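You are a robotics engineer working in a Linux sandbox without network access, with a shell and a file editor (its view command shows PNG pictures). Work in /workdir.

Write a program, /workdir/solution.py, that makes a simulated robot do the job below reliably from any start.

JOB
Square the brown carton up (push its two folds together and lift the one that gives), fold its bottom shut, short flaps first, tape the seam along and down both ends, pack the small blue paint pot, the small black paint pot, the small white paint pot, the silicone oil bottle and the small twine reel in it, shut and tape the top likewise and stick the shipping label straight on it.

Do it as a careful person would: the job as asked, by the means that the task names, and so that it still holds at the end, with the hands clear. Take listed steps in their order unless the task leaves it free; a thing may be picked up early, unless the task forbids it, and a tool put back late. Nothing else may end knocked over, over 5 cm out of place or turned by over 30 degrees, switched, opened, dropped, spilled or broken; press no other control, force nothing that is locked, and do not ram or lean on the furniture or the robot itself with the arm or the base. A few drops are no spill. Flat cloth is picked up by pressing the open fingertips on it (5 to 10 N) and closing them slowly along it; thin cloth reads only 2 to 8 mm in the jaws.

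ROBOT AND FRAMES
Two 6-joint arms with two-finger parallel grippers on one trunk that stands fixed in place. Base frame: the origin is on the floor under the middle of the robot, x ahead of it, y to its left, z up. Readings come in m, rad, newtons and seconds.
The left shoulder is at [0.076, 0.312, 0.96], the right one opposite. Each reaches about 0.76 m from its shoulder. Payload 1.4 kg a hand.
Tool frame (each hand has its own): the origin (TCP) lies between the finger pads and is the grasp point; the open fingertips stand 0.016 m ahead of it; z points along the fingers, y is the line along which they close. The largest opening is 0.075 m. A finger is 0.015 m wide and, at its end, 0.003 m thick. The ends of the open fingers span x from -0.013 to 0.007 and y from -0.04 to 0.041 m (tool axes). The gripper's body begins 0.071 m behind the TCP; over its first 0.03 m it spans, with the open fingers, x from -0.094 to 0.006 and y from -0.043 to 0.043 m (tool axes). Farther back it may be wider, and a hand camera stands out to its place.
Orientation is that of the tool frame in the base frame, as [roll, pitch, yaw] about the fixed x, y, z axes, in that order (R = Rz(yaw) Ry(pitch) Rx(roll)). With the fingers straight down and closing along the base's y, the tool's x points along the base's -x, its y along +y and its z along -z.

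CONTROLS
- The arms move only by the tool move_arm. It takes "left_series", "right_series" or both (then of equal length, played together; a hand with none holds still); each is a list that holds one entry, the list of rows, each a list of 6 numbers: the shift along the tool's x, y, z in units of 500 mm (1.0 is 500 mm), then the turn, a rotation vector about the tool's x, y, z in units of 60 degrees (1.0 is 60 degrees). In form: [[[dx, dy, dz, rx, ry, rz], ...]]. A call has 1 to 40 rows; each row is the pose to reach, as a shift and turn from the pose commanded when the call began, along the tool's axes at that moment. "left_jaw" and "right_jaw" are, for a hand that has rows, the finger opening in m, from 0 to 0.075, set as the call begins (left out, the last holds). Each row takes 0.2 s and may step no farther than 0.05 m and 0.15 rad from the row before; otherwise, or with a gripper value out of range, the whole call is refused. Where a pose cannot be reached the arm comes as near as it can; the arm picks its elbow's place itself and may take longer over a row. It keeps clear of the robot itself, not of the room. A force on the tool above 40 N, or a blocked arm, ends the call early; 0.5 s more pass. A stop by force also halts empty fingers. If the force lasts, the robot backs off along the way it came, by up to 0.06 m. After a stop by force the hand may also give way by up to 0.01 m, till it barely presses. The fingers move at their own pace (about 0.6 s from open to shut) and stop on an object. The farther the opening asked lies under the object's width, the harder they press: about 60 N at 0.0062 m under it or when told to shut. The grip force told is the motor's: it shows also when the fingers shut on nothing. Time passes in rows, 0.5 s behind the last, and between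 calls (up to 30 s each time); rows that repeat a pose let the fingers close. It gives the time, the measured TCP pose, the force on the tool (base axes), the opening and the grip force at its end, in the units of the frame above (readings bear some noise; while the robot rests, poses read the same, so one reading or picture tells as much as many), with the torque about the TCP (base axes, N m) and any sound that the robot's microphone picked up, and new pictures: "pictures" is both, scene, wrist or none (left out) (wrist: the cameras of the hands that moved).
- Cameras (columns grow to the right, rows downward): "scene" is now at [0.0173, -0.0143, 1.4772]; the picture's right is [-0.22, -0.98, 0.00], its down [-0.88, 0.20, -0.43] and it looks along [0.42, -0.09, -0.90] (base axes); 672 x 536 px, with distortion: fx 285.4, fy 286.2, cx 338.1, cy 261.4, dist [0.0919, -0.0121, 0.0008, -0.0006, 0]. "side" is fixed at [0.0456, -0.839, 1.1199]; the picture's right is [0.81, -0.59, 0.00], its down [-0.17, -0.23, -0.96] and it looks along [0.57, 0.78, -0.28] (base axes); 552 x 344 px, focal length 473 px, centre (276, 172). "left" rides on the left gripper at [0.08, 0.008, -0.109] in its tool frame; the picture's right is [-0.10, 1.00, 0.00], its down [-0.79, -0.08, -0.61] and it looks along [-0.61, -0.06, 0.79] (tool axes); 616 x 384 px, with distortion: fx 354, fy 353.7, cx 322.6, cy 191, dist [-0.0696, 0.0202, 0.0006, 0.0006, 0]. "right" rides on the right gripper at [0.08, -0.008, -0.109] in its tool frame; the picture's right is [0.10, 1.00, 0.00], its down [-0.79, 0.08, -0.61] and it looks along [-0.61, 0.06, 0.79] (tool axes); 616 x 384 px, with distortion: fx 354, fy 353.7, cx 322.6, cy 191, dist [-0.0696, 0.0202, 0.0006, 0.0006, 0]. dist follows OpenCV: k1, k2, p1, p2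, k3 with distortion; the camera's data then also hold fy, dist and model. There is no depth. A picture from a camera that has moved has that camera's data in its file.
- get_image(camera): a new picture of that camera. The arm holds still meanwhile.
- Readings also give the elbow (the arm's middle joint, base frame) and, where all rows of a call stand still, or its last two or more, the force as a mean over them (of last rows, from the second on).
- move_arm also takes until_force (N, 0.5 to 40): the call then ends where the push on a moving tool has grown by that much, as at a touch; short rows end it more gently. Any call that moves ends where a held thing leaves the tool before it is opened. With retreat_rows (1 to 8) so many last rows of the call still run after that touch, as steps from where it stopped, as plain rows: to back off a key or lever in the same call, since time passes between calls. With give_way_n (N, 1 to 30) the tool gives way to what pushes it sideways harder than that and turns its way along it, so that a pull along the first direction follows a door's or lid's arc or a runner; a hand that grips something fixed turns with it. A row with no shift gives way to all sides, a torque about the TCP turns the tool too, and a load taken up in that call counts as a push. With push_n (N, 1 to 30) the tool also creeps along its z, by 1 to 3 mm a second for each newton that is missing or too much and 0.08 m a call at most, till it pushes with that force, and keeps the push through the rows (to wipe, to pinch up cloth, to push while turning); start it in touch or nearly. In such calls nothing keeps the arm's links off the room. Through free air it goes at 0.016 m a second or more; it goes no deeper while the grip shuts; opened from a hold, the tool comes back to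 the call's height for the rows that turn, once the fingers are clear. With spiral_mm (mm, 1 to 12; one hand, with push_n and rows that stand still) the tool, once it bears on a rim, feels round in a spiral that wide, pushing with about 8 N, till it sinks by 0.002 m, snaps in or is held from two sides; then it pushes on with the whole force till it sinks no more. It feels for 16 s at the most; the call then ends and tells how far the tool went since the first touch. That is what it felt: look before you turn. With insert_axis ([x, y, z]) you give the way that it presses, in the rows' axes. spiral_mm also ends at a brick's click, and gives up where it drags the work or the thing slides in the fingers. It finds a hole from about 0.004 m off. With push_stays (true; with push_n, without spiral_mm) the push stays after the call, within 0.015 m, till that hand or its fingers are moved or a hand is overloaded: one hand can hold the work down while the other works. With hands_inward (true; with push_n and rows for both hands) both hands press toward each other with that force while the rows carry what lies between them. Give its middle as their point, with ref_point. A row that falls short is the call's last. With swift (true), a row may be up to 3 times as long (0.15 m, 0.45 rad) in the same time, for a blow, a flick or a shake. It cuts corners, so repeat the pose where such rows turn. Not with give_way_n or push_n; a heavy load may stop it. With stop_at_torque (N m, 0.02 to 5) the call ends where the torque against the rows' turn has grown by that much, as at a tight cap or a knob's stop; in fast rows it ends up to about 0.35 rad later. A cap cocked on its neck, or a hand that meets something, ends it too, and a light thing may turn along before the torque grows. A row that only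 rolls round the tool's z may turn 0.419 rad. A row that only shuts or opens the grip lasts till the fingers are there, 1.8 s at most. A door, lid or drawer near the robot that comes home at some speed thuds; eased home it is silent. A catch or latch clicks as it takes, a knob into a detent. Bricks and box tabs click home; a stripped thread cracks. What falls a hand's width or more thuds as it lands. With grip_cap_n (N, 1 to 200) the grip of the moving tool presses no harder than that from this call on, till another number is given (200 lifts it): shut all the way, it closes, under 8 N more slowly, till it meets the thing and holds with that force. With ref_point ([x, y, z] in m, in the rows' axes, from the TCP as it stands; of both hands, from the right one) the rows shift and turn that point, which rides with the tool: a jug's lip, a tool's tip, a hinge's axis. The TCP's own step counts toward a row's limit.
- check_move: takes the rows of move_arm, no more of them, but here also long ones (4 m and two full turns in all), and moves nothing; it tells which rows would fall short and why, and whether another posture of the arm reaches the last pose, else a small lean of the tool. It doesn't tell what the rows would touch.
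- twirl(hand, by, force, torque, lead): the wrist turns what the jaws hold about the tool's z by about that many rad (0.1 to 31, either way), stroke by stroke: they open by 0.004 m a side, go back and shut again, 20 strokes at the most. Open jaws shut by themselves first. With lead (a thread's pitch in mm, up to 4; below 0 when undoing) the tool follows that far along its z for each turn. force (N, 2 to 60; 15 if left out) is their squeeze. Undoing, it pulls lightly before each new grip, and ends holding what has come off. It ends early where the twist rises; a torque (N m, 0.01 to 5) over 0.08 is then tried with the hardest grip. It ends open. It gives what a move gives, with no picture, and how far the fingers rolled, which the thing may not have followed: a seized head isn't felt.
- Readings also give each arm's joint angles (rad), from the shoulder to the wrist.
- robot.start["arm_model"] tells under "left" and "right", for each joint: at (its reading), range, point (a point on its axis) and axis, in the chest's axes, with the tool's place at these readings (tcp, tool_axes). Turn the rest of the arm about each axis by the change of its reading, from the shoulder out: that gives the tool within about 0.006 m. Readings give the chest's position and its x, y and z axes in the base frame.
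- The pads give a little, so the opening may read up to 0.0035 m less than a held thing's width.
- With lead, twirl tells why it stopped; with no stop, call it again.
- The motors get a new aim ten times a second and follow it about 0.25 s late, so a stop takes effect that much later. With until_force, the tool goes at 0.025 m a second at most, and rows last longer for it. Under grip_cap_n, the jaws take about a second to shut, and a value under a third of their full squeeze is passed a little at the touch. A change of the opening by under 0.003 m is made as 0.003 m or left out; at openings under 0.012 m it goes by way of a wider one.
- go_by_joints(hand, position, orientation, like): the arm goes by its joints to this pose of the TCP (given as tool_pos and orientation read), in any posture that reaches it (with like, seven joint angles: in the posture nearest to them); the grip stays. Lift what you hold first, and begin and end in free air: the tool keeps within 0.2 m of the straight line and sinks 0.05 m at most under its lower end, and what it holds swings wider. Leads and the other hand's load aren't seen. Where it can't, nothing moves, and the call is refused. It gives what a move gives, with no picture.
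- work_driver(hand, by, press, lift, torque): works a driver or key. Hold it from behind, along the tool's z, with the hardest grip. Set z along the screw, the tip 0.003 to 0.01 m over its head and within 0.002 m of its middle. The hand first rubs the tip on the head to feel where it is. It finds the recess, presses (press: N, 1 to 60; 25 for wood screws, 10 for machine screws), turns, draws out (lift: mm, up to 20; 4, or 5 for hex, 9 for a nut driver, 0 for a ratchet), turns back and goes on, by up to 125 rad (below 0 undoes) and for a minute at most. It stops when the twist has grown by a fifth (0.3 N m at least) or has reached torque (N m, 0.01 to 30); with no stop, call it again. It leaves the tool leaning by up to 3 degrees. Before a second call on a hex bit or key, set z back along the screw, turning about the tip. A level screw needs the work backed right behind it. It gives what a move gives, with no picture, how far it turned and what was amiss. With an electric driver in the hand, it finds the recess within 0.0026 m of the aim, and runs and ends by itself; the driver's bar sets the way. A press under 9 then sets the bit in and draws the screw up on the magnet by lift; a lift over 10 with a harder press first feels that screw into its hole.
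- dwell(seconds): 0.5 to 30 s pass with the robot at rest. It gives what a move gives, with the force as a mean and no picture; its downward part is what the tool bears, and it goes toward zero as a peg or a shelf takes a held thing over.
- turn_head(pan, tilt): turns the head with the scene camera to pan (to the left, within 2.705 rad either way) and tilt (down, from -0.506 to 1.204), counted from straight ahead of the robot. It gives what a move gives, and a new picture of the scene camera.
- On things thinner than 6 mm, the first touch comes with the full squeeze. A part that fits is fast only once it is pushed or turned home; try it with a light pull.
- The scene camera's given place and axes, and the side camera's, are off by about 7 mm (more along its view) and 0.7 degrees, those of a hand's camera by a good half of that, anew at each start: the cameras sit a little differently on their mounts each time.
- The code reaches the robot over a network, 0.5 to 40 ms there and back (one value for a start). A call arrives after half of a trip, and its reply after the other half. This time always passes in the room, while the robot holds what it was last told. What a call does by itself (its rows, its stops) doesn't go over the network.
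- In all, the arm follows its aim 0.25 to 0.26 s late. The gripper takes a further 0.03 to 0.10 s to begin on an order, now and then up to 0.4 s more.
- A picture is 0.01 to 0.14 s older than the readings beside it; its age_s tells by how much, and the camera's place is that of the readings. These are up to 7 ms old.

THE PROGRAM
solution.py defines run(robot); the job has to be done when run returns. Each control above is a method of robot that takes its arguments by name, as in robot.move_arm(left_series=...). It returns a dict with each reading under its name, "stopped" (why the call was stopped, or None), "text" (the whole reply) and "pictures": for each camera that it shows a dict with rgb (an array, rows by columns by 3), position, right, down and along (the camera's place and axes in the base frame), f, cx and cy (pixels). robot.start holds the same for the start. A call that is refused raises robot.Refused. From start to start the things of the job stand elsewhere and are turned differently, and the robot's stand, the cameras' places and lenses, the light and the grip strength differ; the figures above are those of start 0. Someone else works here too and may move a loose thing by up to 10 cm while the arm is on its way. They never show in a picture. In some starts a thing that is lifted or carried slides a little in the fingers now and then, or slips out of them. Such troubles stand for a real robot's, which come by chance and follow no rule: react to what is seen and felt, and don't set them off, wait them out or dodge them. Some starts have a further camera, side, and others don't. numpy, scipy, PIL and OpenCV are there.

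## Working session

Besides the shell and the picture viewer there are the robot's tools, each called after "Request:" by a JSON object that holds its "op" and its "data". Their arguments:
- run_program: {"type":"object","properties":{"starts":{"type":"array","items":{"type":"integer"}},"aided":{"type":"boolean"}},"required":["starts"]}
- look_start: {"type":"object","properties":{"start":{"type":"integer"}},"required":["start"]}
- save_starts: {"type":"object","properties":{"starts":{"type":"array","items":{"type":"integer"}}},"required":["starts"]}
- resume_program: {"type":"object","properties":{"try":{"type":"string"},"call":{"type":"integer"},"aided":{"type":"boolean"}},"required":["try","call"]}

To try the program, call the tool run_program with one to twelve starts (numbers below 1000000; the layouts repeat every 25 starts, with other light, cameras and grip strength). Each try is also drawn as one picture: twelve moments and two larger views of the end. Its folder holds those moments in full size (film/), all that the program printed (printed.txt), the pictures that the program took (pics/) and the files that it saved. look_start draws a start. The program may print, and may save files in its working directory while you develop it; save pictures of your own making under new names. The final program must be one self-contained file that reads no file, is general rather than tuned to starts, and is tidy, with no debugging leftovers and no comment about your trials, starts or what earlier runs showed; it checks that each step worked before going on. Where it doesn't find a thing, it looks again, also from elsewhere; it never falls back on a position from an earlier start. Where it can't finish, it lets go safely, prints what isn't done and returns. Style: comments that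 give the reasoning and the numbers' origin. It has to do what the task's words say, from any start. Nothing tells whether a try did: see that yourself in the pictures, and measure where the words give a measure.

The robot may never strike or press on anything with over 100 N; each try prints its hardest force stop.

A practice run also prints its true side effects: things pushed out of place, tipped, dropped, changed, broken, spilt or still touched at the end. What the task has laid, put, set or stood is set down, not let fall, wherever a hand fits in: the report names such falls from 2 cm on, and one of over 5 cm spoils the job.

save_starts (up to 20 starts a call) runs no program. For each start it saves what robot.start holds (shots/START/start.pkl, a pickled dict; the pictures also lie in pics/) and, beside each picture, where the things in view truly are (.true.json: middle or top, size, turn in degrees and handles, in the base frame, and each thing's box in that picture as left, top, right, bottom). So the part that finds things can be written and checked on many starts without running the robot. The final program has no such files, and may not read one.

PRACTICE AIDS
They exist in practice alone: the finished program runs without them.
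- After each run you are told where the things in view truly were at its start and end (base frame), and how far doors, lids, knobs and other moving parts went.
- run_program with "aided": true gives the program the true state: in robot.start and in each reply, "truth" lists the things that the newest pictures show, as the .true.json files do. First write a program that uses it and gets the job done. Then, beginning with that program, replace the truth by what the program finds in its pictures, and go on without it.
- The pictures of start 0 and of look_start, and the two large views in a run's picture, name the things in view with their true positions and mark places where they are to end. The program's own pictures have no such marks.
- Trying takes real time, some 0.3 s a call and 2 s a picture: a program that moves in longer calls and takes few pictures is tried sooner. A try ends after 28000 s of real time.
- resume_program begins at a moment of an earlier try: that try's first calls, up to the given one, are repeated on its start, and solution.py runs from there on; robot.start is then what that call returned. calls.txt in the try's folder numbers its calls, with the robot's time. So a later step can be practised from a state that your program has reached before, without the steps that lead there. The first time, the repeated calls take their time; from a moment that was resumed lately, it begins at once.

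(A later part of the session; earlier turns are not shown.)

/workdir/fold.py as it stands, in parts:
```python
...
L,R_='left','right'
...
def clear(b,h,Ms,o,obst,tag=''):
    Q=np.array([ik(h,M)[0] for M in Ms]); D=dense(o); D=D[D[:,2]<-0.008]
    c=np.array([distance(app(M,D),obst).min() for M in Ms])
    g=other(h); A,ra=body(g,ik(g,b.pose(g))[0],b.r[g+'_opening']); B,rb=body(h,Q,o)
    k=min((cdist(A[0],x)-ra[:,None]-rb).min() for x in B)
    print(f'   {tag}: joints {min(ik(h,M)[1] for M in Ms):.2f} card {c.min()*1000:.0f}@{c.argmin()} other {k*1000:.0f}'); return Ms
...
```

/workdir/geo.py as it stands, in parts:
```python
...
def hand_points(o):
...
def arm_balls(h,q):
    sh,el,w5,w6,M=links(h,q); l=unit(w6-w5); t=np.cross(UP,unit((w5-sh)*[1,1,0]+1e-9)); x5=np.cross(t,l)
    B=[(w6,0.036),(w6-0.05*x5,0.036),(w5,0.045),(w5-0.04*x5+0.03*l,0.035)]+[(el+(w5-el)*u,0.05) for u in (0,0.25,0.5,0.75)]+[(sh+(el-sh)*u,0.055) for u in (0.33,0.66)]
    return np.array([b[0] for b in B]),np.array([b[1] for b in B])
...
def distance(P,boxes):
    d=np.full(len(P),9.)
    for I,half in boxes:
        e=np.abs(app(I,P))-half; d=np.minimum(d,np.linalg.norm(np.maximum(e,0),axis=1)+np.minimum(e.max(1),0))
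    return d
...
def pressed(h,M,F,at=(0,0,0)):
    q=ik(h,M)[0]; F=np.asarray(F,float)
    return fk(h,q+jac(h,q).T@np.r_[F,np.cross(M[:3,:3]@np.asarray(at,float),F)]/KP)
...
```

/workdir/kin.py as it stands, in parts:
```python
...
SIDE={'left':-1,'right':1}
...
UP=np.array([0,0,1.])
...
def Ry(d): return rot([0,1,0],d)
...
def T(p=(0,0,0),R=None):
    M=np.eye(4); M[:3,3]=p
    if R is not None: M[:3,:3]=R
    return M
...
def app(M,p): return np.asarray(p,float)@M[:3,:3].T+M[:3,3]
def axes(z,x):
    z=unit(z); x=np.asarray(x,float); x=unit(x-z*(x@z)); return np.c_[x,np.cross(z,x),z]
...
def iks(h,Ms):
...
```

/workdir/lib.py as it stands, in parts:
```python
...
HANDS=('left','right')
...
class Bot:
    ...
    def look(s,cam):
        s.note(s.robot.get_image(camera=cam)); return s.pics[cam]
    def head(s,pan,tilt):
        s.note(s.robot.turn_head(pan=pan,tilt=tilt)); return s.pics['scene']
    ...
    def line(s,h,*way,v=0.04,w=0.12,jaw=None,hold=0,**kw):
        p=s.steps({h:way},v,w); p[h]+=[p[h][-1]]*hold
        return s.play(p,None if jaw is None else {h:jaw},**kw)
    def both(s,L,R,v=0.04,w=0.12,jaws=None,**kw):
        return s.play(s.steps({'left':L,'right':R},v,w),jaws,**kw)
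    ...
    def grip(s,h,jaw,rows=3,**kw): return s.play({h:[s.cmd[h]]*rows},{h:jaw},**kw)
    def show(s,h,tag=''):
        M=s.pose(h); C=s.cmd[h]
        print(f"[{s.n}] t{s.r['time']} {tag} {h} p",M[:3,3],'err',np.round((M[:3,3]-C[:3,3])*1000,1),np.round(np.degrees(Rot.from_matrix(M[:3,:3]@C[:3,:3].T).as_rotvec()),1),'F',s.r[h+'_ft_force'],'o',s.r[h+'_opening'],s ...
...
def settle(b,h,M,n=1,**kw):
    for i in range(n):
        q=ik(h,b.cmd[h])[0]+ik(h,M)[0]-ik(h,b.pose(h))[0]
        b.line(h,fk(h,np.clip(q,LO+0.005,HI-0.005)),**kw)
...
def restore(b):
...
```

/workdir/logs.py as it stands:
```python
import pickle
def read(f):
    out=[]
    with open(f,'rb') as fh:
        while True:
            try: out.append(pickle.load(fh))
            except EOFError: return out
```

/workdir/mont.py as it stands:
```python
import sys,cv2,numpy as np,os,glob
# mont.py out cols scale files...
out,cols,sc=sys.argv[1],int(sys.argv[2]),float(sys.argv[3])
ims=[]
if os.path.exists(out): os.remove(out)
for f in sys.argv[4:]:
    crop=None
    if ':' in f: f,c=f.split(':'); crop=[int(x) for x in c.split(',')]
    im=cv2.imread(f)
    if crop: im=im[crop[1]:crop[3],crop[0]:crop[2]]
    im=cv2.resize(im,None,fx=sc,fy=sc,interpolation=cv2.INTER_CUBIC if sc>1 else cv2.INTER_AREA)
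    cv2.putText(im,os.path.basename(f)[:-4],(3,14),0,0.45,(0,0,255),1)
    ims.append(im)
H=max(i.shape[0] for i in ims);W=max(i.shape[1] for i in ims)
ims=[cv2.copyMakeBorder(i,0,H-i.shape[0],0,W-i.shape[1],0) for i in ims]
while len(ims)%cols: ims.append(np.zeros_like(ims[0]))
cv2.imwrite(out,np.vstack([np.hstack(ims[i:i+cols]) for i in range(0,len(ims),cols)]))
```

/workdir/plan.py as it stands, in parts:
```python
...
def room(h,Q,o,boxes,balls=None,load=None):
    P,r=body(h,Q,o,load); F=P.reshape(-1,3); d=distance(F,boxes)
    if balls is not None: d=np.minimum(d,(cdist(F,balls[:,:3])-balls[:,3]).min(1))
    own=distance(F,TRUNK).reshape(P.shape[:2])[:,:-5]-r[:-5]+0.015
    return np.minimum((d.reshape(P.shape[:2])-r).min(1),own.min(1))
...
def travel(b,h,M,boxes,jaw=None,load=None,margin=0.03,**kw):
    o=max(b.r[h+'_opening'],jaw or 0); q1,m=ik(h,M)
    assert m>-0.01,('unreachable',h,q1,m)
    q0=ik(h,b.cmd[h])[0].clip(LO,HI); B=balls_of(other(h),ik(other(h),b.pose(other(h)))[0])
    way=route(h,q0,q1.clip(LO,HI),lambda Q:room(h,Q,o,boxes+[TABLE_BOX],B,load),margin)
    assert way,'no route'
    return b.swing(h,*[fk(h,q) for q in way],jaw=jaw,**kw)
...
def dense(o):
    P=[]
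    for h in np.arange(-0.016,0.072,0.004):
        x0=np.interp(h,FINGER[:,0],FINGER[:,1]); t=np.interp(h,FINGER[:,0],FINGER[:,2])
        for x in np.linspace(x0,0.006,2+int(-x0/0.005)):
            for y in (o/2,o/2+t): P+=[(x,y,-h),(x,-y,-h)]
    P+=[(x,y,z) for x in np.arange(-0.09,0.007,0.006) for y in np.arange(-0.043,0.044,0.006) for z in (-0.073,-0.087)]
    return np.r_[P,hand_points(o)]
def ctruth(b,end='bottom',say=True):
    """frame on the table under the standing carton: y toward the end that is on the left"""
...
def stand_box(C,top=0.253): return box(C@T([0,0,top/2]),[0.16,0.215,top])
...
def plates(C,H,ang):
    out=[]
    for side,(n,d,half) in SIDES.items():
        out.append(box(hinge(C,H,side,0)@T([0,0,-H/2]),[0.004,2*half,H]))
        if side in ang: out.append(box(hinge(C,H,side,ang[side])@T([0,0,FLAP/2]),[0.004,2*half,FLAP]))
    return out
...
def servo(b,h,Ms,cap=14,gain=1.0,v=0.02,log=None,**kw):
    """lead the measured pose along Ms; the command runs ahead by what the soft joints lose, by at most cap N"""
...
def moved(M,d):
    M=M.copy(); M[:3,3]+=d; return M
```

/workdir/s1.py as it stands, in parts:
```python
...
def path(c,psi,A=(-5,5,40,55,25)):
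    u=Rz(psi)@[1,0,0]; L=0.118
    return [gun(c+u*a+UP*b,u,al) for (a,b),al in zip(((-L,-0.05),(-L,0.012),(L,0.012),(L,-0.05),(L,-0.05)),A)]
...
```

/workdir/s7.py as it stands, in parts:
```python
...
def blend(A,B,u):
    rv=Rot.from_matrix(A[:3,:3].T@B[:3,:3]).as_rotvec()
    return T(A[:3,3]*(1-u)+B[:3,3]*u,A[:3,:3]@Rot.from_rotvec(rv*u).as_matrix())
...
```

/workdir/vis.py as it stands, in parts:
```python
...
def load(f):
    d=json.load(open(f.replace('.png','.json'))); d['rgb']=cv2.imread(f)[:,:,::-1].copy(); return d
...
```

```bash
cd /workdir; cat fold.py tape.py turn.py solution.py
```

```text
from lib import *
from plan import *
L,R_='left','right'
FL=0.078
def on(C,H,side,a,R,at,r,s=0,gap=0.002): return T(app(hinge(C,H,side,a),[gap,s,r]),R)@T(-np.array(at))
def press_edge(C,H,side,a,R,toe,along,d=0.018,s=0):
    """the finger's side bears on the flap's edge d from the toe, till the flap lies along it and the toe takes over"""
    toe=np.array(toe); Hn=hinge(C,H,side,a); v=Hn[:3,:3].T@R@unit(along)*d
    if v[0]<0: return on(C,H,side,a,R,toe+unit(along)*d,FL,s,0)
    v0=hinge(C,H,side,0)[:3,:3].T@R@unit(along)*d
    return on(C,H,side,a,R,toe,FL-np.hypot(v0[0],v0[2]),s-v0[1],0)
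def clear(b,h,Ms,o,obst,tag=''):
    Q=np.array([ik(h,M)[0] for M in Ms]); D=dense(o); D=D[D[:,2]<-0.008]
    c=np.array([distance(app(M,D),obst).min() for M in Ms])
    g=other(h); A,ra=body(g,ik(g,b.pose(g))[0],b.r[g+'_opening']); B,rb=body(h,Q,o)
    k=min((cdist(A[0],x)-ra[:,None]-rb).min() for x in B)
    print(f'   {tag}: joints {min(ik(h,M)[1] for M in Ms):.2f} card {c.min()*1000:.0f}@{c.argmin()} other {k*1000:.0f}'); return Ms
def crease_poses(C,H,side,fwd,x,lean0=35,r=0.056):
    k=SIDES[side][0][1]; toe=np.array([-0.003,-k*0.0405,0.016]); along=np.array([0,-k*0.34,-1])
    R=lambda lean:C[:3,:3]@Rx(k*lean)@aim(0,fwd)
    s=-k*x
    A=[press_edge(C,H,side,a,R(lean0),toe,along,FL-r,s) for a in range(0,57,8)]
    B=[on(C,H,side,a,R(np.interp(a,[56,110],[lean0,0])),toe,r,s,0) for a in range(64,129,8)]
    return A+B,[T(app(C,[x,k*(HL-0.003),H-0.036]),R(0))@T([0.003,0,-0.016])]
def crease(b,h,H,end,side,fwd=10,x=-0.02):
    C=ctruth(b,end); A,B=crease_poses(C,H,side,fwd,x); longs=plates(C,H,dict(near=0,far=0))[-4:]
    travel(b,h,moved(A[0],UP*0.04),[stand_box(C,H+FL)],jaw=0.075,margin=0.015)
    clear(b,h,A,0.075,longs,side); clear(b,h,B,0.01,longs,side)
    servo(b,h,[moved(A[0],UP*0.012)]+A[:8],cap=9); ctruth(b,end); b.look('side')
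    servo(b,h,A[8:],cap=12); ctruth(b,end); b.look('side')
    for u in (0.25,0.5,0.75,1): servo(b,h,[blend(A[-1],B[0],u)],cap=12,jaw=0.075-0.068*u); ctruth(b,end)
    b.show(h); b.look('side')
    b.line(h,b.pose(h),jaw=0.03,hold=1)
    M=b.pose(h); b.line(h,moved(M,UP*0.02),jaw=0.06,v=0.01); b.line(h,moved(M,UP*0.14),v=0.02); ctruth(b,end); b.look('side')
TIPS=np.array([[x,y,0.016] for x in (-0.012,0.006) for y in (-0.003,0.003)])
BASE=np.array([[x,y,-0.04] for x in (-0.058,0.006) for y in (-0.018,0.018)])
def profile(C,H,side,R):
    """seen along the hinge: the finger's edge that faces the flap (toe, direction, angle from upright)"""
    N=hinge(C,H,side,0)[:3,:3].T@R; E=(BASE-TIPS)@N.T; ang=np.degrees(np.arctan2(-E[:,0],E[:,2])); i=ang.argmax()
    return TIPS[i],(BASE-TIPS)[i]/np.hypot(E[i,0],E[i,2]),ang[i]
def long_poses(C,H,side,R,s,top=104,r=0.056):
    toe,e,ang=profile(C,H,side,R); d=FL-r; out=[]
    for a in list(range(0,top,8))+[top]:
        if a<ang: out.append(on(C,H,side,a,R,toe+e*d,FL,s+(hinge(C,H,side,0)[:3,:3].T@R@e*d)[1],0))
        else: out.append(on(C,H,side,a,R,toe,r,s,0))
    return out
def long_search(h,C,H,side,ang,n=4):
    res=[]; obst=plates(C,H,ang)[1:]; obst=[o for o in plates(C,H,ang)]
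    for hd,t,r in itertools.product(range(-150,151,15),range(10,81,10),range(-120,121,30)):
        R=aim(hd,t,r); a=profile(C,H,side,R)[2]
        if not 50<a<75: continue
        Ms=long_poses(C,H,side,R,0); m=min(ik(h,M)[1] for M in (moved(Ms[0],UP*0.03),Ms[-1]))
        if m<0.1: continue
        c=min(distance(app(M,DENSE[DENSE[:,2]<-0.02]),obst).min() for M in Ms[::3]+Ms[-1:])
        res.append((min(m,0.3)+20*min(c,0.02)-abs(a-62)/100,hd,t,r,round(a),round(m,2),round(c*1000)))
    res.sort(key=lambda x:-x[0]); return [tuple(float(v) for v in x[1:]) for x in res[:n]]
def fold_long(b,h,H,end,side,R,s=0,top=104):
    C=ctruth(b,end); A=long_poses(C,H,side,C[:3,:3]@R,s,top)
    travel(b,h,moved(A[0],UP*0.035),[stand_box(C,H+FL)],jaw=0,margin=0.015)
    clear(b,h,A,0,plates(C,H,{}),side)
    servo(b,h,[moved(A[0],UP*0.012)]+A[:8],cap=10); ctruth(b,end); b.look('side')
    servo(b,h,A[8:]+A[-1:],cap=18); ctruth(b,end); b.look('side')
    b.line(h,A[-1],A[8],moved(A[5],UP*0.06),v=0.02)
def hold_poses(C,H,y,R): return [(T(app(C,[0,y,H+0.002+0.054*np.cos(np.radians(a))]),C[:3,:3]@R)@T(-HEEL),2*(HW-0.054*np.sin(np.radians(a)))-0.003) for a in (45,55,65,75,85,91)]
def capture(b,H,end,y=0.05,R=aim(-90,45)):
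    C=ctruth(b,end); P=hold_poses(C,H,y,R)
    travel(b,L,moved(P[0][0],UP*0.05),[stand_box(C,H+0.06)],jaw=0.075,margin=0.015)
    clear(b,L,[p[0] for p in P],0.06,plates(C,H,{}),'hold'); servo(b,L,[moved(P[0][0],UP*0.02)]); b.look('left')
    for M,o in P: servo(b,L,[M],cap=14,jaw=min(o,0.075))
    ctruth(b,end); b.look('side'); b.show(L)
from fold import *
GG=gun_grip(15,1,0.02)
GUN_BALLS=np.array([[x,y,0,r] for x,y,r in ((-0.04,0,0.025),(0,0,0.025),(0.04,0,0.025),(0.125,0.028,0.058),(0.17,0,0.035),(0.225,-0.025,0.032))])
def gun_load(g): return np.c_[app(inv(g),GUN_BALLS[:,:3]),GUN_BALLS[:,3]]
def gun_pick(b,G,g,boxes):
    h=R_; travel(b,h,moved(G@g,UP*0.08),boxes,jaw=0.06); b.line(h,G@g,v=0.02); settle(b,h,G@g); b.grip(h,0); b.show(h)
def tape_path(C,H):
    u=C[:3,1]; at=lambda y,z:app(C,[0,y,z]); r=0.012
    return u,at,r
def roller(b,C,GG,tag=""):
    P=b.pose(R_)@inv(GG); x=inv(C)[:3,:3]@P[:3,0]
    print('  roller',tag,np.round(app(inv(C),app(P,ROLLER))*1000),'al',round(np.degrees(np.arctan2(-x[1],-x[2]))),'F',b.r['right_ft_force'],b.r.get('sound',''))
def true_grip(b,g):
    b.truth.pop('red tape gun',0); b.look('scene'); t=b.truth.get('red tape gun')
    if not t: print('   gun not seen'); return g
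    G=b.pose(R_)@inv(g); a=unit(G[:3,:3]@[0.093,0.019,0]); c=unit(np.subtract(t['centre'],t['handles'][0]))
    G2=T(t['handles'][0],Rot.from_rotvec(np.cross(a,c)).as_matrix()@G[:3,:3])
    print('   roller true - thought',np.round((app(G2,ROLLER)-app(G,ROLLER))*1000)); return inv(G2)@b.pose(R_)
def lean_on(b,h,M,n,F,at,weight=0,sink=0.004,**kw):
    """one step toward pose M while the point `at` (tool axes) pushes along n with F newtons"""
    P=b.pose(h); n=unit(n); M=moved(M,n*min(n@(app(P,at)-app(M,at)),sink))
    q=ik(h,M)[0]; qm=ik(h,P)[0]; d=ik(h,b.cmd[h])[0]-qm
    W=np.linalg.solve(jac(h,qm).T,KP*d); now=n@(W[:3]-weight*UP)
    last=getattr(b,'push',{}).get(h)
    if last is not None: d-=jac(h,qm).T@np.r_[last,np.cross(P[:3,:3]@at,last)]/KP
    push=n*(F-now)+(0 if last is None else n*(n@last)); push=n*np.clip(n@push,0.6*F,F+3)
    d+=jac(h,q).T@np.r_[push,np.cross(M[:3,:3]@at,push)]/KP; b.push={h:push}
    b.line(h,fk(h,np.clip(q+d,LO+0.005,HI-0.005)),v=0.012,**kw); return now
def crops(b): b.look('side')
from tape import *
def tumble_frames(B0,B1,turn=90,lift=0.045,n=6):
    top=max(B0[2,3],B1[2,3])+lift
    F=[(B0,0)]+[(blend(moved(B0,UP*(top-B0[2,3])),moved(B1,UP*lift),np.clip(2*u-1,0,1)*0.5+0.5*u),u*turn) for u in np.linspace(0,1,n+1)]
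    return F+[(moved(B1,-UP*0.008),turn)]
def turner(F,gam,ph0,out=0): return [B@T(R=Ry(a))@T([0,-HL-0.003-out,0],Ry(ph0)@aim(gam,90,90))@T(-HEEL) for B,a in F]
def pivot(F,hd,t,r,out=0): return [B@T([0,HL+0.005+out,0],aim(hd,t,r))@T([0.003,0,-0.016]) for B,a in F]
def tumble(b,B0,B1,boxes,items,force=8):
    F=tumble_frames(B0,B1); P={}; O={}
    for h,f,opts,o in ((R_,turner,itertools.product((20,26,32,40),(0,4,8,12,16,20)),0.06),(L,pivot,itertools.product((-40,-55,-70),(35,45,55,65),(-90,-60,0,60)),0)):
        def sc(v):
            Ms=f(F,*v)+f(F,*v,out=0.035)[::8]; q,m=iks(h,Ms); D=dense(o); D=D[D[:,2]<-0.01][::4]
            card=min(distance(app(M,D),[box(B@T(R=Ry(a)),[0.26,2*HL,0.26])]).min() for M,(B,a) in zip(Ms,F))
            return min(m.min(),0.2)+10*min(room(h,q,o,[TABLE_BOX]+items).min(),0.025)+10*min(card,0.012)
        v=max(opts,key=sc); P[h]=f(F,*v); O[h]=f(F,*v,out=0.035); print('  ',h,v,round(sc(v),2),iks(h,P[h])[1].min().round(2))
    for h in HANDS: travel(b,h,O[h][0],boxes+items,jaw=0.06*(h==R_),margin=0.02); settle(b,h,O[h][0])
    b.both([P[L][0]],[P[R_][0]],v=0.012)
    pr=lambda h,i:pressed(h,P[h][i],F[i][0][:3,1]*SIDE[h]*force+UP*0.6,HEEL)
    b.both([pr(L,0)],[pr(R_,0)],v=0.012); b.show(L); b.show(R_); b.look('side')
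    for I in ((1,2,3),(4,5,6,7),(8,)):
        b.both([pr(L,i) for i in I],[pr(R_,i) for i in I],v=0.02,w=0.08); carton(b); b.look('side')
    b.both([P[L][-1],O[L][-1]],[P[R_][-1],O[R_][-1]],v=0.015); b.both([moved(O[L][-1],UP*0.03)],[moved(O[R_][-1],UP*0.03)]); carton(b)
import sys; sys.path.insert(0,'/workdir')
from turn import *
def run(robot):
    sys.stdout=open('out.txt','w',buffering=1)
    b=Bot(robot); restore(b); H=0.177; h='right'
    C=T([0.432,-0.229,0.74],Rz(20)); boxes=[stand_box(C,H)]+ITEMS15[:2]
    G=T([0.345,-0.68,0.769],Rz(25))
    travel(b,h,loaded(h,moved(G@GG,UP*0.1),GG),boxes,load=gun_load(GG)); b.line(h,loaded(h,moved(G@GG,UP*0.02),GG),G@GG,v=0.02); b.grip(h,0.06); b.line(h,moved(G@GG,UP*0.08)); gun_truth(b,'right')
    # turn the carton by a push on its near wall
    R=aim(-30,65,70); a=app(C,[-HW-0.03,0.085,0.13]); c=app(C,[-HW+0.048,0.085,0.13])
    travel(b,L,tipat(a,R),boxes,jaw=0,margin=0.015); b.line(L,tipat(c,R),tipat(a,R),v=0.01); b.line(L,tipat(a+[0,0.1,0.05],R))
    C=ctruth(b); it=ITEMS15[:2]
    B1=T([0.48,-0.23,0.74+0.08],Rz(0)); tumble(b,C@T([0,0,0.125]),B1,[stand_box(C,H)],it)
    c=b.truth.get('brown carton',dict(centre=[0.48,-0.23,0],yaw=-90)); print(c)
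    B=T([c['centre'][0],c['centre'][1],0.82],Rz((c['yaw']+180)%180-90))@T([-0.01,0,0])
    tumble(b,B,T([0.46,-0.2,0.74+0.065],Rz(0)),[box(B@T([-0.03,0,0]),[0.19,0.22,0.16])],it); ctruth(b,'top')
```

```bash
cd /workdir; sed -n '388,425p' runs/046_start15/calls.txt | cut -c1-150; cat runs/046_start15/out.txt | cut -c1-200 | head -20; cat o.sh dry.py e_stand.py
```

```text
388 336.0 s get_image
389 336.0 s get_image
390 343.9 s move_arm
391 345.8 s move_arm
392 347.1 s move_arm
393 348.0 s move_arm
394 348.0 s get_image
395 354.5 s move_arm
396 358.2 s move_arm
397 359.4 s move_arm
398 359.4 s get_image
399 364.6 s move_arm
400 365.3 s move_arm
401 366.6 s move_arm
402 370.2 s move_arm
403 371.6 s move_arm
404 373.1 s move_arm
405 373.1 s get_image
406 375.8 s move_arm
407 375.8 s get_image
408 375.8 s get_image
409 379.7 s move_arm
410 379.7 s get_image
411 379.7 s get_image
412 380.8 s move_arm
413 380.8 s get_image
414 380.8 s get_image
415 382.9 s move_arm
416 383.7 s move_arm
417 383.7 s get_image
418 385.2 s move_arm
419 386.0 s move_arm
420 391.0 s move_arm
421 391.7 s move_arm
422 393.0 s move_arm
423 394.6 s move_arm
424 394.6 s get_image
425 397.4 s move_arm
restored from /workdir/runs/045_start15/log.pkl
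   gun ([0.43, -0.637, 0.769], [[0.351, -0.689, 0.769]], 23.0, 0)
   C [ 0.468 -0.195  0.916] -1 bb=90.1 fb=89.4 lb=90.0 rb=90.0 lw=87.5
   right (40, 4) 0.38 0.01
   left (-40, 55, -60) 0.57 0.99
  STOP stopped in row 4 (right hand): the force on the tool passed its limit at 40 N (the readings are
[13] t373.1  left p [ 0.453 -0.085  0.886] err [ 10.4  31.7 -23.3] [6.3 1.4 4.9] F [-0.9, 7.6, 0.0] o 0.0 31.8 
[13] t373.1  right p [ 0.455 -0.315  0.868] err [ 12.4 -22.1   2.1] [-1.6 -0.9 -6.1] F [-0.3, -8.0, -0.7] o 0.0599 0.1 
   carton [0.387, -0.189, 0.886] -93.0 90 bbf=90.1 fbf=89.3 lbf=89.8 rbf=90.0 ltf=0.0 bw=92.5 lw=87.5 rw=87.5
   carton [0.404, -0.22, 0.87] -89.0 90 bbf=90.1 fbf=89.3 lbf=89.8 rbf=89.9 ltf=0.0 rtf=-0.0 lw=87.5 rw=87.5
   carton [0.421, -0.228, 0.869] -90.0 90 fbf=89.3 lbf=89.8 rbf=89.9 ftf=-0.6 ltf=0.0 rtf=2.9 lw=87.5 rw=87.5
   carton [0.42, -0.226, 0.869] -90.0 90 fbf=89.3 lbf=89.7 rbf=89.7 ftf=-0.3 ltf=0.0 rtf=1.5 lw=87.5 rw=87.5
{'name': 'brown carton', 'centre': [0.42, -0.226, 0.869], 'size': [0.21, 0.101, 0.004], 'yaw': -90.0, 'tilt': 90, 'foot_top_z': [0.818, 0.919]}
   right (40, 8) 0.46 0.13
   left (-55, 45, -60) 0.57 1.15
[24] t394.6  left p [ 0.395 -0.142  0.864] err [-1.7  4.7 -6.2] [1.2 0.1 0.6] F [-1.7, 1.2, 0.0] o 0.0 31.4 
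[24] t394.6  right p [ 0.389 -0.327  0.822] err [ 1.8 -1.1 -2.7] [-0.2 -1.6 -1.4] F [0.4, -0.9, -1.7] o 0.0599 0.1 
   carton [0.44, -0.205, 0.869] -94.0 90 bbf=90.0 fbf=89.3 lbf=89.7 rbf=89.7 ftf=-0.3 rtf=1.4 lw=87.5 rw=87.5
   carton [0.486, -0.199, 0.869] -83.0 90 fbf=89.3 lbf=89.7 rbf=89.7 ftf=-1.0 ltf=0.0 rtf=1.4 lw=87.5 rw=87.5
   carton [0.493, -0.203, 0.869] -83.0 90 bbf=90.0 fbf=89.3 lbf=89.7 rbf=89.7 ftf=-1.1 rtf=1.4 lw=87.5 rw=87.5
#!/bin/bash
# o.sh [lines] [cam cols scale]
cd /workdir; R=$(ls -d runs/* | tail -1); echo $R; cat $R/out.txt | sed 's/[a-z]*f=-\?0.[0-9]* //g; s/  */ /g' | cut -c1-190 | head -${1:-30}; grep -A6 Traceback $R/printed.txt | tail -5
[ -n "$2" ] && python3 mont.py v/m.png ${3:-4} ${4:-0.7} $R/pics/*$2.png
true
"""dry run of solution.py with ideal kinematics and a still carton: catches unreachable poses and bugs"""
import sys,glob,pickle,logs,numpy as np,builtins
import lib,plan
from kin import *
run,tm=sys.argv[1],float(sys.argv[2]); c=[float(x) for x in sys.argv[3].split(',')]
e=[e for e in logs.read(f'runs/{run}/log.pkl') if e['r']['time']<=tm][-1]
class Fake:
    class Refused(Exception): pass
    def __init__(s): s.r=dict(e['r']); s.r.pop('truth',0); s.start=s.r; s.cmd={h:e['cmd'][h] for h in SIDE}
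    def move_arm(s,**a):
        s.r={k:v for k,v in s.r.items() if ' hand' not in k}; s.r['stopped']=None
        for h in SIDE:
            if h+'_series' in a:
                Ms=[s.cmd[h]@T(np.array(r[:3])*0.5,Rot.from_rotvec(np.array(r[3:])*np.pi/3).as_matrix()) for r in a[h+'_series'][0]]
                qm=[ik(h,M) for M in Ms]; m=min(x[1] for x in qm)
                if m<0: print('!! UNREACH',h,round(m,2),min(qm,key=lambda x:x[1])[0].round(2),'line',[f.lineno for f in __import__('traceback').extract_stack() if f.filename=='solution.py'],file=sys.stderr)
                s.cmd[h]=M=Ms[-1]; s.r[h+'_tool_pos']=list(M[:3,3]); s.r[h+'_orientation']=list(Rot.from_matrix(M[:3,:3]).as_euler('xyz'))
                if h+'_jaw' in a: s.r[h+'_opening']=a[h+'_jaw']
        return s.r
    def get_image(s,camera): return dict(s.r,pictures={camera:{}})
    def dwell(s,seconds): return s.r
Cs=[T([c[i],c[i+1],0.74],Rz(c[i+2])) for i in range(0,len(c),3)]
plan.ctruth=lambda b,*a,**k: Cs.pop(0) if len(Cs)>1 else Cs[0]
import os; os.makedirs('/tmp/dry',exist_ok=True); src=open('solution.py').read(); os.chdir('/tmp/dry')
ns={}; exec(compile(src,'solution.py','exec'),ns); ns['run'](Fake()); print('dry ok',file=sys.stderr)
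import sys; sys.path.insert(0,'/workdir')
from lib import *
from plan import *
from s7 import lying,standing,tumble
def pose(e,yaw,a,tilt,roll=90,L=0.232):
    # e: pivot edge (far lower edge when lying)
    p=np.array([*e,TABLE])+Rz(yaw)@Ry(a)@[-L,0,0.157]
    return T(p,aim(yaw,tilt,roll))
if __name__=='__main__':
  for roll in (90,-90):
    for x0,y0,x1 in ((0.62,-0.18,0.37),(0.58,-0.3,0.40),(0.58,-0.18,0.33)):
        print(roll,[round(float(ik('right',pose((x,y0),yaw,a,t,roll))[1]),2) for x,yaw,a,t in ((x0,0,0,68),(x0,0,20,68),(x1+0.03,5,50,38),(x1,10,66,24),(x1,10,90,24))])
def run(robot):
    sys.stdout=open('out.txt','w',buffering=1)
    b=Bot(robot); restore(b); h='right'
    W=ITEMS15+[solid(lying(0.494,-0.178,-1,-1))]
    P=pose((0.621,-0.185),-1,0,70)
    travel(b,h,moved(P,[-0.06,0,0.008]),W,jaw=0.06); b.line(h,P); b.look('side'); b.grip(h,0,3); b.show(h); carton(b); b.look('side')
    for x,yaw,a,t in ((0.6,0,20,68),(0.45,5,45,42),(0.37,10,66,24)):
        b.line(h,pose((x,-0.19),yaw,a,t),v=0.03); b.show(h); carton(b); b.look('side')
    b.grip(h,0.03); carton(b); b.look('side')
    b.line(h,*[pose((0.37,-0.19),10,a,24) for a in (78,90)],v=0.02); carton(b); b.look('side')
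    b.line(h,b.cmd[h]@T([0,0,-0.06]),jaw=0.06); carton(b); b.look('side')
```

```bash
cd /workdir; cat > turn.py <<'E'
from tape import *
def tips(F,h,R0,pitch,out=0):
    s=-SIDE[h]
    return [B@T([0,s*(HL+0.004+out),0],Ry(pitch*u)@R0)@T([0.003,0,-0.016]) for B,u in F]
def state(b):
    b.truth={}; b.look('scene'); t=b.truth
    print('   ',{n.split()[2][0]+n.split()[3][0]:tuple(np.round(v['pivot'],3).tolist()) for n,v in t.items() if 'pivot' in v and 'flap' in n and n.split()[2] in('front','back')})
def flip(b,F,boxes,items,force=7,groups=None):
    P={}; O={}
    for h,opts,pitch in ((R_,[(Ry(p)@aim(g,90,r)) for g in (25,32,40) for p in range(0,40,6) for r in (90,)],70),(L,[(Ry(p)@aim(-g,90,r)) for g in (30,45,60,70) for p in range(0,50,10) for r in (-150,-120,-90,-60,-30,0)],50)):
        def sc(R):
            Ms=tips(F,h,R,pitch)+tips(F,h,R,pitch,0.035)[::len(F)-1]; q,m=iks(h,Ms); D=dense(0); D=D[D[:,2]<-0.01][::4]
            card=min(distance(app(M,D),[box(B,[0.3,2*HL,0.3])]).min() for M,(B,a) in zip(Ms,F))
            return min(m.min(),0.2)+10*min(room(h,q,0,[TABLE_BOX]+items).min(),0.025)+10*min(card,0.012)
        i=max(range(len(opts)),key=lambda i:sc(opts[i])); v=opts[i]; P[h]=tips(F,h,v,pitch); O[h]=tips(F,h,v,pitch,0.035); print('  ',h,i,round(sc(v),2),iks(h,P[h])[1].min().round(2))
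    for h in HANDS: travel(b,h,O[h][0],boxes+items,jaw=0,margin=0.02); settle(b,h,O[h][0])
    b.both([P[L][0]],[P[R_][0]],v=0.012)
    pr=lambda h,i:pressed(h,P[h][i],F[i][0][:3,1]*SIDE[h]*force+UP*0.6,[0,0,0.016])
    b.both([pr(L,0)],[pr(R_,0)],v=0.012); b.show(L); b.show(R_); b.look('side')
    for I in groups or [(i,) for i in range(1,len(F))]:
        b.both([pr(L,i) for i in I],[pr(R_,i) for i in I],v=0.015,w=0.08); state(b); b.look('side')
    b.both([P[L][-1],O[L][-1]],[P[R_][-1],O[R_][-1]],v=0.015); b.both([moved(O[L][-1],UP*0.03)],[moved(O[R_][-1],UP*0.03)]); state(b); b.look('side')
E
cat > solution.py <<'E'
import sys; sys.path.insert(0,'/workdir')
from turn import *
def run(robot):
    sys.stdout=open('out.txt','w',buffering=1)
    b=Bot(robot); restore(b); H=0.177
    C=ctruth(b); at=lambda x,z:T([x,C[1,3],0.74+z],C[:3,:3]); x=C[0,3]-0.025
    F=[(at(x,0.1),0),(at(x,0.135),0.1),(at(x,0.175),0.3),(at(x-0.03,0.175),0.7),(at(x-0.04,0.14),0.85),(at(x,0.125),0.95),(at(x+0.04,0.075),1)]
    flip(b,F,[stand_box(C,H)],ITEMS15[:2])
E
python3 dry.py 046_start15 359.4 0.468,-0.195,-1; grep -v '^ *{' /tmp/dry/out.txt | cut -c1-150
```

```text
restored from /workdir/runs/046_start15/log.pkl
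   right 16 0.53 0.27
   left 16 0.57 0.55
[6] t359.4  left p [ 0.415 -0.113  0.873] err [ 0. -0.  0.] [-0.  0.  0.] F [0.1, -1.5, -0.3] o 0.0 32.2 
[6] t359.4  right p [ 0.413 -0.291  0.846] err [0. 0. 0.] [-0.  0.  0.] F [0.4, 0.5, -1.3] o 0.0 0.2 dry ok
```

Request:
{"op": "resume_program", "data": {"try": "runs/046_start15", "call": 398, "aided": true}}

```text
start 15: the program ran to its end; ended at 384 s after 30 calls; force stops 1, the hardest at 40 N; side effects: none; picture: runs/047_start15/film.png
truly, at the start (base frame, m): brown carton middle [0.475, -0.122, 0.742], turned -90.0 degrees; small blue paint pot middle [0.383, 0.095, 0.776], turned 95.0 degrees; brown carton inside top [0.43, -0.122, 0.821], turned -90.0 degrees; small black paint pot middle [0.366, 0.171, 0.776], turned 103.0 degrees; small white paint pot middle [0.349, 0.247, 0.776], turned 111.0 degrees; silicone oil bottle middle [0.454, 0.144, 0.783], turned 103.0 degrees; small twine reel middle [0.434, 0.232, 0.772], turned -77.0 degrees; shipping label middle [0.589, 0.14, 0.815], turned -90.0 degrees; brown carton left bottom flap middle [0.389, -0.094, 0.748], turned to 0.0 degrees (shut 90.0, open 0.0); brown carton front bottom flap middle [0.385, -0.122, 0.742], turned to 0.0 degrees (shut 90.0, open 0.0); brown carton left wall middle [0.475, -0.094, 0.748], turned to 2.0 degrees (shut 90.0, open 0.0); brown carton back bottom flap middle [0.385, -0.277, 0.751], turned to 0.0 degrees (shut 90.0, open 0.0); brown carton right bottom flap middle [0.389, -0.305, 0.744], turned to -0.0 degrees (shut 90.0, open 0.0); brown carton back wall middle [0.475, -0.277, 0.751], turned to 178.0 degrees (shut 90.0, open 0.0); brown carton right wall middle [0.475, -0.305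, 0.744], turned to 2.0 degrees (shut 90.0, open 0.0); brown carton left top flap middle [0.561, -0.094, 0.748], turned to 0.0 degrees (shut 90.0, open 0.0)
truly, at the end (base frame, m): brown carton middle [0.528, -0.192, 0.794], turned -98.0 degrees; small blue paint pot middle [0.383, 0.095, 0.776], turned 95.0 degrees; small black paint pot middle [0.366, 0.171, 0.776], turned 103.0 degrees; small white paint pot middle [0.349, 0.247, 0.776], turned 111.0 degrees; silicone oil bottle middle [0.454, 0.144, 0.783], turned 103.0 degrees; small twine reel middle [0.434, 0.232, 0.772], turned -77.0 degrees; shipping label middle [0.589, 0.14, 0.815], turned -90.0 degrees; brown carton left top flap middle [0.463, -0.078, 0.879], turned to 0.0 degrees (shut 90.0, open 0.0); brown carton left wall middle [0.464, -0.078, 0.793], turned to 87.5 degrees (shut 90.0, open 0.0); brown carton right wall middle [0.434, -0.289, 0.793], turned to 87.5 degrees (shut 90.0, open 0.0); brown carton right top flap middle [0.433, -0.289, 0.879], turned to -0.0 degrees (shut 90.0, open 0.0); brown carton left bottom flap middle [0.461, -0.117, 0.746], turned to 89.7 degrees (shut 90.0, open 0.0); brown carton right bottom flap middle [0.438, -0.25, 0.746], turned to 89.7 degrees (shut 90.0, open 0.0); brown carton front top flap middle [0.527, -0.191, 0.884], turned to 0.2 degrees (shut 90.0, open 0.0); brown carton front bottom flap middle [0.49, -0.186, 0.743], turned to 89.3 degrees (shut 90.0, open 0.0); brown carton back top flap middle [0.37, -0.175, 0.882], turned to 0.8 degrees (shut 90.0, open 0.0)
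truly, parts that move: brown carton left bottom flap turns from 90 (shut) to 0 (open) degrees: 0 at the start, 0 to 90 on the way, 89.7 at the end; brown carton front bottom flap turns from 90 (shut) to 0 (open) degrees: 0 at the start, 0 to 89.4 on the way, 89.3 at the end; brown carton left wall turns from 90 (shut) to 0 (open) degrees: 2 at the start, 2 to 87.5 on the way, 87.5 at the end; brown carton back bottom flap turns from 90 (shut) to 0 (open) degrees: 0 at the start, 0 to 90.1 on the way, 90 at the end; brown carton right bottom flap turns from 90 (shut) to 0 (open) degrees: -0 at the start, -0 to 90 on the way, 89.7 at the end; brown carton back wall turns from 90 (shut) to 0 (open) degrees: 178 at the start, 92.5 to 178 on the way, 92.5 at the end; brown carton right wall turns from 90 (shut) to 0 (open) degrees: 2 at the start, 2 to 87.5 on the way, 87.5 at the end; brown carton left top flap turns from 90 (shut) to 0 (open) degrees: 0 at the start, 0 to 0 on the way, 0 at the end
```

```bash
cd /workdir; ./o.sh 20 side 4 0.55
```

```text
runs/047_start15
NOT RESTORED
 C [ 0.467 -0.195 0.916] -1 bb=90.1 fb=89.4 lb=90.0 rb=90.0 lw=87.5
 right 16 0.53 0.29
 left 16 0.57 0.54
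 STOP stopped in row 8 (right hand): the force on the tool passed its limit at 40 N (the readings are
[6] t373.3 left p [ 0.43 -0.082 0.857] err [ 17.4 31.5 -15.9] [5.2 0.9 5.4] F [-1.1, 7.2, 0.7] o 0.0 32.2 
[6] t373.3 right p [ 0.425 -0.311 0.843] err [ 12.4 -19.7 -2.7] [-2.4 -0.4 -5.4] F [-0.8, -7.7, 0.3] o 0.0 0.0 
 {'ft': (0.384, -0.186, 0.846), 'fb': (0.398, -0.179, 0.946)}
 {'ft': (0.482, -0.188, 0.876), 'bt': (0.339, -0.183, 0.945), 'fb': (0.438, -0.201, 0.786)}
 {'ft': (0.446, -0.187, 0.933), 'fb': (0.495, -0.193, 0.844)}
 {'ft': (0.44, -0.19, 0.903), 'fb': (0.483, -0.19, 0.811)}
 {'ft': (0.484, -0.191, 0.88), 'fb': (0.507, -0.188, 0.781)}
 {'ft': (0.53, -0.192, 0.843), 'fb': (0.529, -0.192, 0.742), 'bt': (0.372, -0.176, 0.845)}
 {'ft': (0.527, -0.191, 0.845), 'fb': (0.529, -0.192, 0.744), 'bt': (0.37, -0.175, 0.843)}
```

View /workdir/v/m.png

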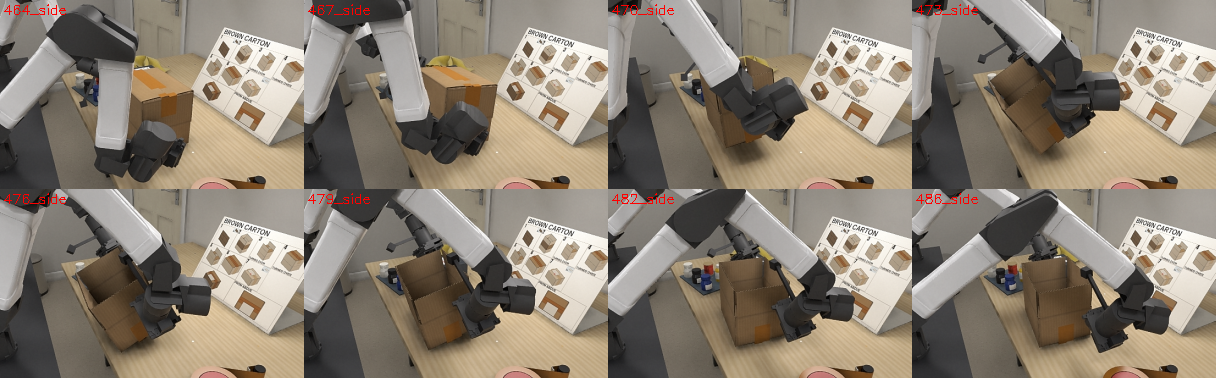

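```bash
cd /workdir; python3 - <<'E'
import logs
from plan import *
np.set_printoptions(precision=3,suppress=True)
L=logs.read('runs/047_start15/log.pkl')
for e in L[:6]:
    r=e['r']; print(r['time'],e['moved'],r['right_tool_pos'],r['right_joint angles'],r['right_ft_force'],r['stopped'])
E
```

```text
364.2 ['left'] [0.3621, -0.6702, 0.8405] [-1.063, 0.873, 0.0, 1.199, 1.063, 1.318, 1.632] [0.5, -0.3, 0.0] None
364.9 ['left'] [0.3622, -0.6702, 0.8406] [-1.063, 0.873, 0.0, 1.197, 1.063, 1.318, 1.632] [0.4, 0.7, 0.1] None
367.1 ['right'] [0.446, -0.6274, 0.8221] [-0.932, 0.834, 0.0, 1.478, 0.572, 1.094, 1.691] [-0.6, 0.8, 0.2] stopped in row 8 (right hand): the force on the tool passed its limit at 40 N (the readings are from after the stop); the commanded pose is now the measured one
370.4 ['right'] [0.4291, -0.3521, 0.8444] [-0.616, 0.768, 0.0, 2.36, -0.995, 0.316, 1.157] [0.7, 0.7, 0.1] None
371.7 ['left', 'right'] [0.4273, -0.315, 0.8446] [-0.522, 0.787, 0.0, 2.452, -1.234, 0.386, 1.288] [0.3, -1.8, 1.1] None
373.3 ['left', 'right'] [0.4253, -0.3109, 0.8431] [-0.515, 0.791, 0.0, 2.456, -1.232, 0.38, 1.293] [-0.8, -7.7, 0.3] None
```

```bash
cd /workdir; cat > s16.py <<'E'
from fold import *
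from scipy.optimize import differential_evolution as de
C=T([0.455,-0.235,0.74]); W=plates(C,0.101,dict(left=0,right=0,near=0,far=0))
def hp(o):
    D=dense(o); return np.r_[D[:-len(hand_points(o))][::5],hand_points(o),[(x,0,-0.104) for x in np.arange(0.01,0.07,0.005)]]
def pose(x,y,psi,tx,top): return T(app(C,[x,y,0.006+0.008+top-0.002]),Rz(psi)@Ry(-tx)@axes([0,0,-1],[1,0,0]))
for top,o in ((0.06,0.052),(0.074,0.04)):
    P=hp(o); print('top',top)
    for y in np.arange(0.01,-0.085,-0.01):
        row=''
        for x in np.arange(-0.05,0.051,0.0125):
            best=(-9,0,0)
            for psi in range(-180,180,10):
                for tx in (0,8,15):
                    M=pose(x,y,psi,tx,top); q,m=ik('right',M)
                    if m<0.05: continue
                    B,r=arm_balls('right',q)
                    c=min(min(distance(app(moved(M,UP*d),P),W).min() for d in (0,)),(distance(B,W)-r).min())
                    if c>best[0]: best=(c,psi,tx)
            row+=f'{best[0]*1000:4.0f}({best[1]:4d},{best[2]:2d})'
        print(f'{y:5.2f}',row)
E
python3 s16.py
```

```text
top 0.06
 0.01    4(-160, 8)   4(-180, 8)   1( 120, 0)   7(  90, 0)   7(  90, 0)   7(  90, 0)  -1( -60, 0)  -1( -90, 0)  -1( -90, 0)
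 0.00    4(-160, 8)   4(-180, 8)   1( 120, 0)   6( -90, 0)   6( -90, 0)   6( -90, 0)   1( -60, 0)  -1( -90, 0)  -1( -90, 0)
-0.01    4(-160, 8)   4(-180, 8)   1(-120, 0)   8( -90, 0)   8( -90, 0)   8( -90, 0)   1( -60, 0)   0( -50,15)  -1( -90, 0)
-0.02    4(-160, 8)   4(-180, 8)   1(-120, 8)  10(-100, 8)  14( -90, 8)  10( -80, 8)   1( -60, 8)   0( -50,15)  -1( -90, 8)
-0.03    4(-160, 8)   4(-180, 8)   3(-110,15)  10(-100,15)  13( -90,15)  12( -80,15)   3( -70,15)  -1( -90, 0)  -1( -90, 0)
-0.04    4(-160, 8)   4(-180, 8)   3(-110,15)  10(-100,15)  13( -90,15)  12( -80,15)   3( -70,15)  -1( -90, 0)  -1( -90, 8)
-0.05    3(-160, 8)  -0(-170, 8)   3(-110,15)  10(-100,15)  13( -90,15)  12( -80,15)   3( -70,15)  -1( -90, 0)  -1( -90, 8)
-0.06   -1( -90,15)  -0(-160, 0)   3(-110,15)  10(-100,15)  13( -90,15)  12( -80,15)   3( -70,15)  -1( -90, 0)  -1( -90, 8)
-0.07   -1( -90,15)  -0(-130,15)   3(-110,15)  10(-100,15)  11( -90,15)  11( -80,15)   3( -70,15)  -1( -90, 0)  -1( -90, 8)
-0.08   -1( -90,15)  -1( -90, 0)   3(-110,15)   9(-100,15)   9( -90,15)   9( -80,15)   3( -70,15)  -1( -90, 0)  -1( -90, 8)
top 0.074
 0.01   17(-180, 8)  13(-180, 0)   5( 120, 0)  12(  90, 0)  12(  90, 0)  12(  90, 0)   4(  70, 0)  -1( -70, 0)  -1(  70, 0)
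 0.00   17(-180, 8)  13(-180, 0)   4(-180, 0)   6( -90, 0)   6( -90, 0)   6( -90, 0)   3( -90, 0)  -0( -50, 8)  -1(  70, 0)
-0.01   17(-180, 8)  13(-180, 0)   5(-120, 0)  12( -90, 0)  12( -90, 0)  12( -90, 0)   5( -60, 0)   1( -50, 8)  -1(  70, 0)
-0.02   17(-180, 8)  13(-180, 0)   7(-110, 8)  15( -90, 8)  15( -90, 8)  15( -90, 8)   7( -70, 8)   5( -50,15)  -1( -60, 0)
-0.03   17(-180, 8)  13(-180, 0)   9(-110,15)  17(-100, 8)  20( -90, 8)  17( -80, 8)   9( -70,15)   2( -60,15)  -1( -60, 0)
-0.04   16(-180, 8)  13(-180, 0)   9(-110,15)  18(-100,15)  24( -90,15)  18( -80,15)   9( -70,15)   2( -60,15)  -1( -60, 0)
-0.05    9(-160, 8)   6(-160, 0)   9(-110,15)  18(-100,15)  25( -90,15)  18( -80,15)   9( -70,15)   2( -60,15)  -1( -60, 0)
-0.06    5(-150,15)   5(-130,15)   9(-110,15)  18(-100,15)  25( -90,15)  18( -80,15)   9( -70,15)   2( -60,15)  -1( -60, 0)
-0.07    2(-140,15)   5(-130,15)   9(-110,15)  18(-100,15)  24( -90,15)  18( -80,15)   9( -70,15)   2( -60,15)  -2(-160, 0)
-0.08   -1(-110, 0)   2(-120,15)   7(-110, 8)  15( -90, 8)  15( -90, 8)  15( -90, 8)   7( -70, 8)   2( -60,15)  -2(-180, 0)
```

```bash
cd /workdir; tail -2 runs/047_start15/calls.txt; python3 - <<'E'
import json,glob
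t=json.load(open(glob.glob('shots/15/pics/*scene*.true.json')[0]))
for x in (t if isinstance(t,list) else t['things']):
    if 'carton' not in x['name']: print(x)
E
cat > pack.py <<'E'
from turn import *
ITEMS=['small blue paint pot','small black paint pot','small white paint pot','small twine reel','silicone oil bottle']
TALL=dict(zip(ITEMS,(0.06,0.06,0.06,0.052,0.074))); WIDE=dict(zip(ITEMS,(0.044,0.044,0.044,0.044,0.032)))
GUNBOX=box(T([0.43,-0.64,0.77],Rz(23)),[0.33,0.14,0.07])
def items(b,say=True):
    b.truth={}; b.look('scene'); t={n:b.truth[n] for n in ITEMS if n in b.truth}
    if say: print('   ',*[(n.split()[1],*v['centre'],v.get('tilt')) for n,v in t.items()])
    return {n:np.array(v['centre']) for n,v in t.items()}
def upright(psi,tx,ty=0): return Rz(psi)@Rx(ty)@Ry(-tx)@axes([0,0,-1],[1,0,0])
def top_of(c,n,deep=0.004): return np.r_[c[:2],0.746+TALL[n]-deep]
def radius(h,p): return np.hypot(p[0]-0.06,p[1]+0.3*SIDE[h])
def heading(h,p): return np.degrees(np.arctan2(p[1]+0.3*SIDE[h],p[0]-0.06))
def above(h,M,up):
    for t in range(0,50,3):
        N=moved(M,UP*up); N[:3,:3]=Rz(heading(h,M[:3,3]))@Ry(-t)@Rz(-heading(h,M[:3,3]))@M[:3,:3]
        if ik(h,N)[1]>0.05: return N
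    return N
def take(b,h,M,boxes):
    travel(b,h,above(h,M,0.05),boxes,jaw=0.07,margin=0.02); servo(b,h,[above(h,M,0.03)]); b.look(h); servo(b,h,[M,M]); b.grip(h,0,3,grip_cap_n=20); b.show(h); b.look(h); b.line(h,above(h,M,0.09))
LOAD=np.array([[0,0,0.035,0.032]])
E
cat > solution.py <<'E'
import sys; sys.path.insert(0,'/workdir')
from pack import *
def run(robot):
    sys.stdout=open('out.txt','w',buffering=1)
    b=Bot(robot); restore(b); H=0.101
    C=ctruth(b,'top'); cb=[stand_box(C,0.18),GUNBOX,ITEMS15[1]]
    park={L:T([0.3,0.42,0.98],aim(0,20)),R_:T([0.33,-0.45,0.98],aim(0,20))}
    for h in HANDS: travel(b,h,park[h],cb+ITEMS15[:1])
    b.head(-0.1,1.0); P=items(b); spot=np.array([0.40,0.0,0])
    slots=[(0.045,-0.078,12),(-0.045,-0.078,-12),(0.045,-0.008,12),(-0.045,-0.008,-12),(0,-0.043,0)]
    for n,(x,y,ty) in zip(ITEMS,slots):
        p=P.pop(n); others=cb+[box(T(v),[0.046,0.046,TALL[k]]) for k,v in P.items()]; me=lambda:[box(T([p[0],p[1],0.77]),[0.046,0.046,0.07])]
        if radius(R_,p)>0.52:
            M=T(top_of(p,n,0.005),aim(heading(L,p),20)); take(b,L,M,others+me())
            N=T(top_of(spot,n,0.011),aim(heading(L,spot),20)); travel(b,L,moved(N,UP*0.04),others,load=LOAD,margin=0.02); servo(b,L,[moved(N,UP*0.015),N]); b.grip(L,0.07); b.line(L,above(L,N,0.07)); travel(b,L,park[L],others)
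            p=items(b)[n]
        R=max((upright(a,8,t) for a in (-90,-70,-50) for t in (0,4,8,12)),key=lambda R:min(ik(R_,T(top_of(p,n),R))[1],0.1)+0.1*R[2,1]*-np.sign(R[2,1]))
        take(b,R_,T(top_of(p,n),R),others+me())
        C=ctruth(b,'top'); R=C[:3,:3]@upright(-90,10,ty); d=TALL[n]-0.004
        N=T(app(C,[x,y,0.009+0.022*abs(np.sin(np.radians(ty)))])-C[:3,:3]@upright(-90,0,ty)[:,2]*d,R)
        V=T(app(C,[0,min(y,-0.035),N[2,3]-0.74]),C[:3,:3]@upright(-90,10,0))
        way=[above(R_,V,0.18),above(R_,V,0.12),above(R_,V,0.07),above(R_,blend(V,N,0.7),0.035),N]
        clear(b,R_,way,0.05,plates(C,H,dict(left=0,right=0,near=0,far=0)),n)
        travel(b,R_,way[0],[stand_box(C,0.18)]+others[1:],load=LOAD,margin=0.015); servo(b,R_,way[1:]+[N],cap=5); b.look('right'); b.look('side')
        b.grip(R_,WIDE[n]+0.012); b.line(R_,*way[-2::-1],v=0.02); b.look('right'); travel(b,R_,park[R_],cb); items(b)
    ctruth(b,'top')
E
```

```text
427 384.4 s get_image
428 384.4 s get_image
{'name': 'small blue paint pot', 'centre': [0.383, 0.095, 0.776], 'size': [0.044, 0.044, 0.06], 'yaw': 95.0, 'tilt': 0, 'foot_top_z': [0.746, 0.806], 'box': [281, 307, 299, 330]}
{'name': 'small black paint pot', 'centre': [0.366, 0.171, 0.776], 'size': [0.044, 0.044, 0.06], 'yaw': 103.0, 'tilt': 0, 'foot_top_z': [0.746, 0.806], 'box': [251, 316, 271, 339]}
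{'name': 'small white paint pot', 'centre': [0.349, 0.247, 0.776], 'size': [0.044, 0.044, 0.06], 'yaw': 111.0, 'tilt': 0, 'foot_top_z': [0.746, 0.806], 'box': [219, 325, 242, 348]}
{'name': 'silicone oil bottle', 'centre': [0.454, 0.144, 0.783], 'size': [0.032, 0.032, 0.074], 'yaw': 103.0, 'tilt': 0, 'foot_top_z': [0.746, 0.82], 'box': [265, 287, 280, 307]}
{'name': 'small twine reel', 'centre': [0.434, 0.232, 0.772], 'size': [0.044, 0.044, 0.052], 'yaw': -77.0, 'tilt': 0, 'foot_top_z': [0.746, 0.798], 'box': [229, 295, 251, 318]}
{'name': 'shipping label', 'centre': [0.589, 0.14, 0.815], 'size': [0.076, 0.114, 0.0], 'yaw': -90.0, 'tilt': 0, 'foot_top_z': [0.814, 0.816], 'box': [259, 238, 285, 268]}
```

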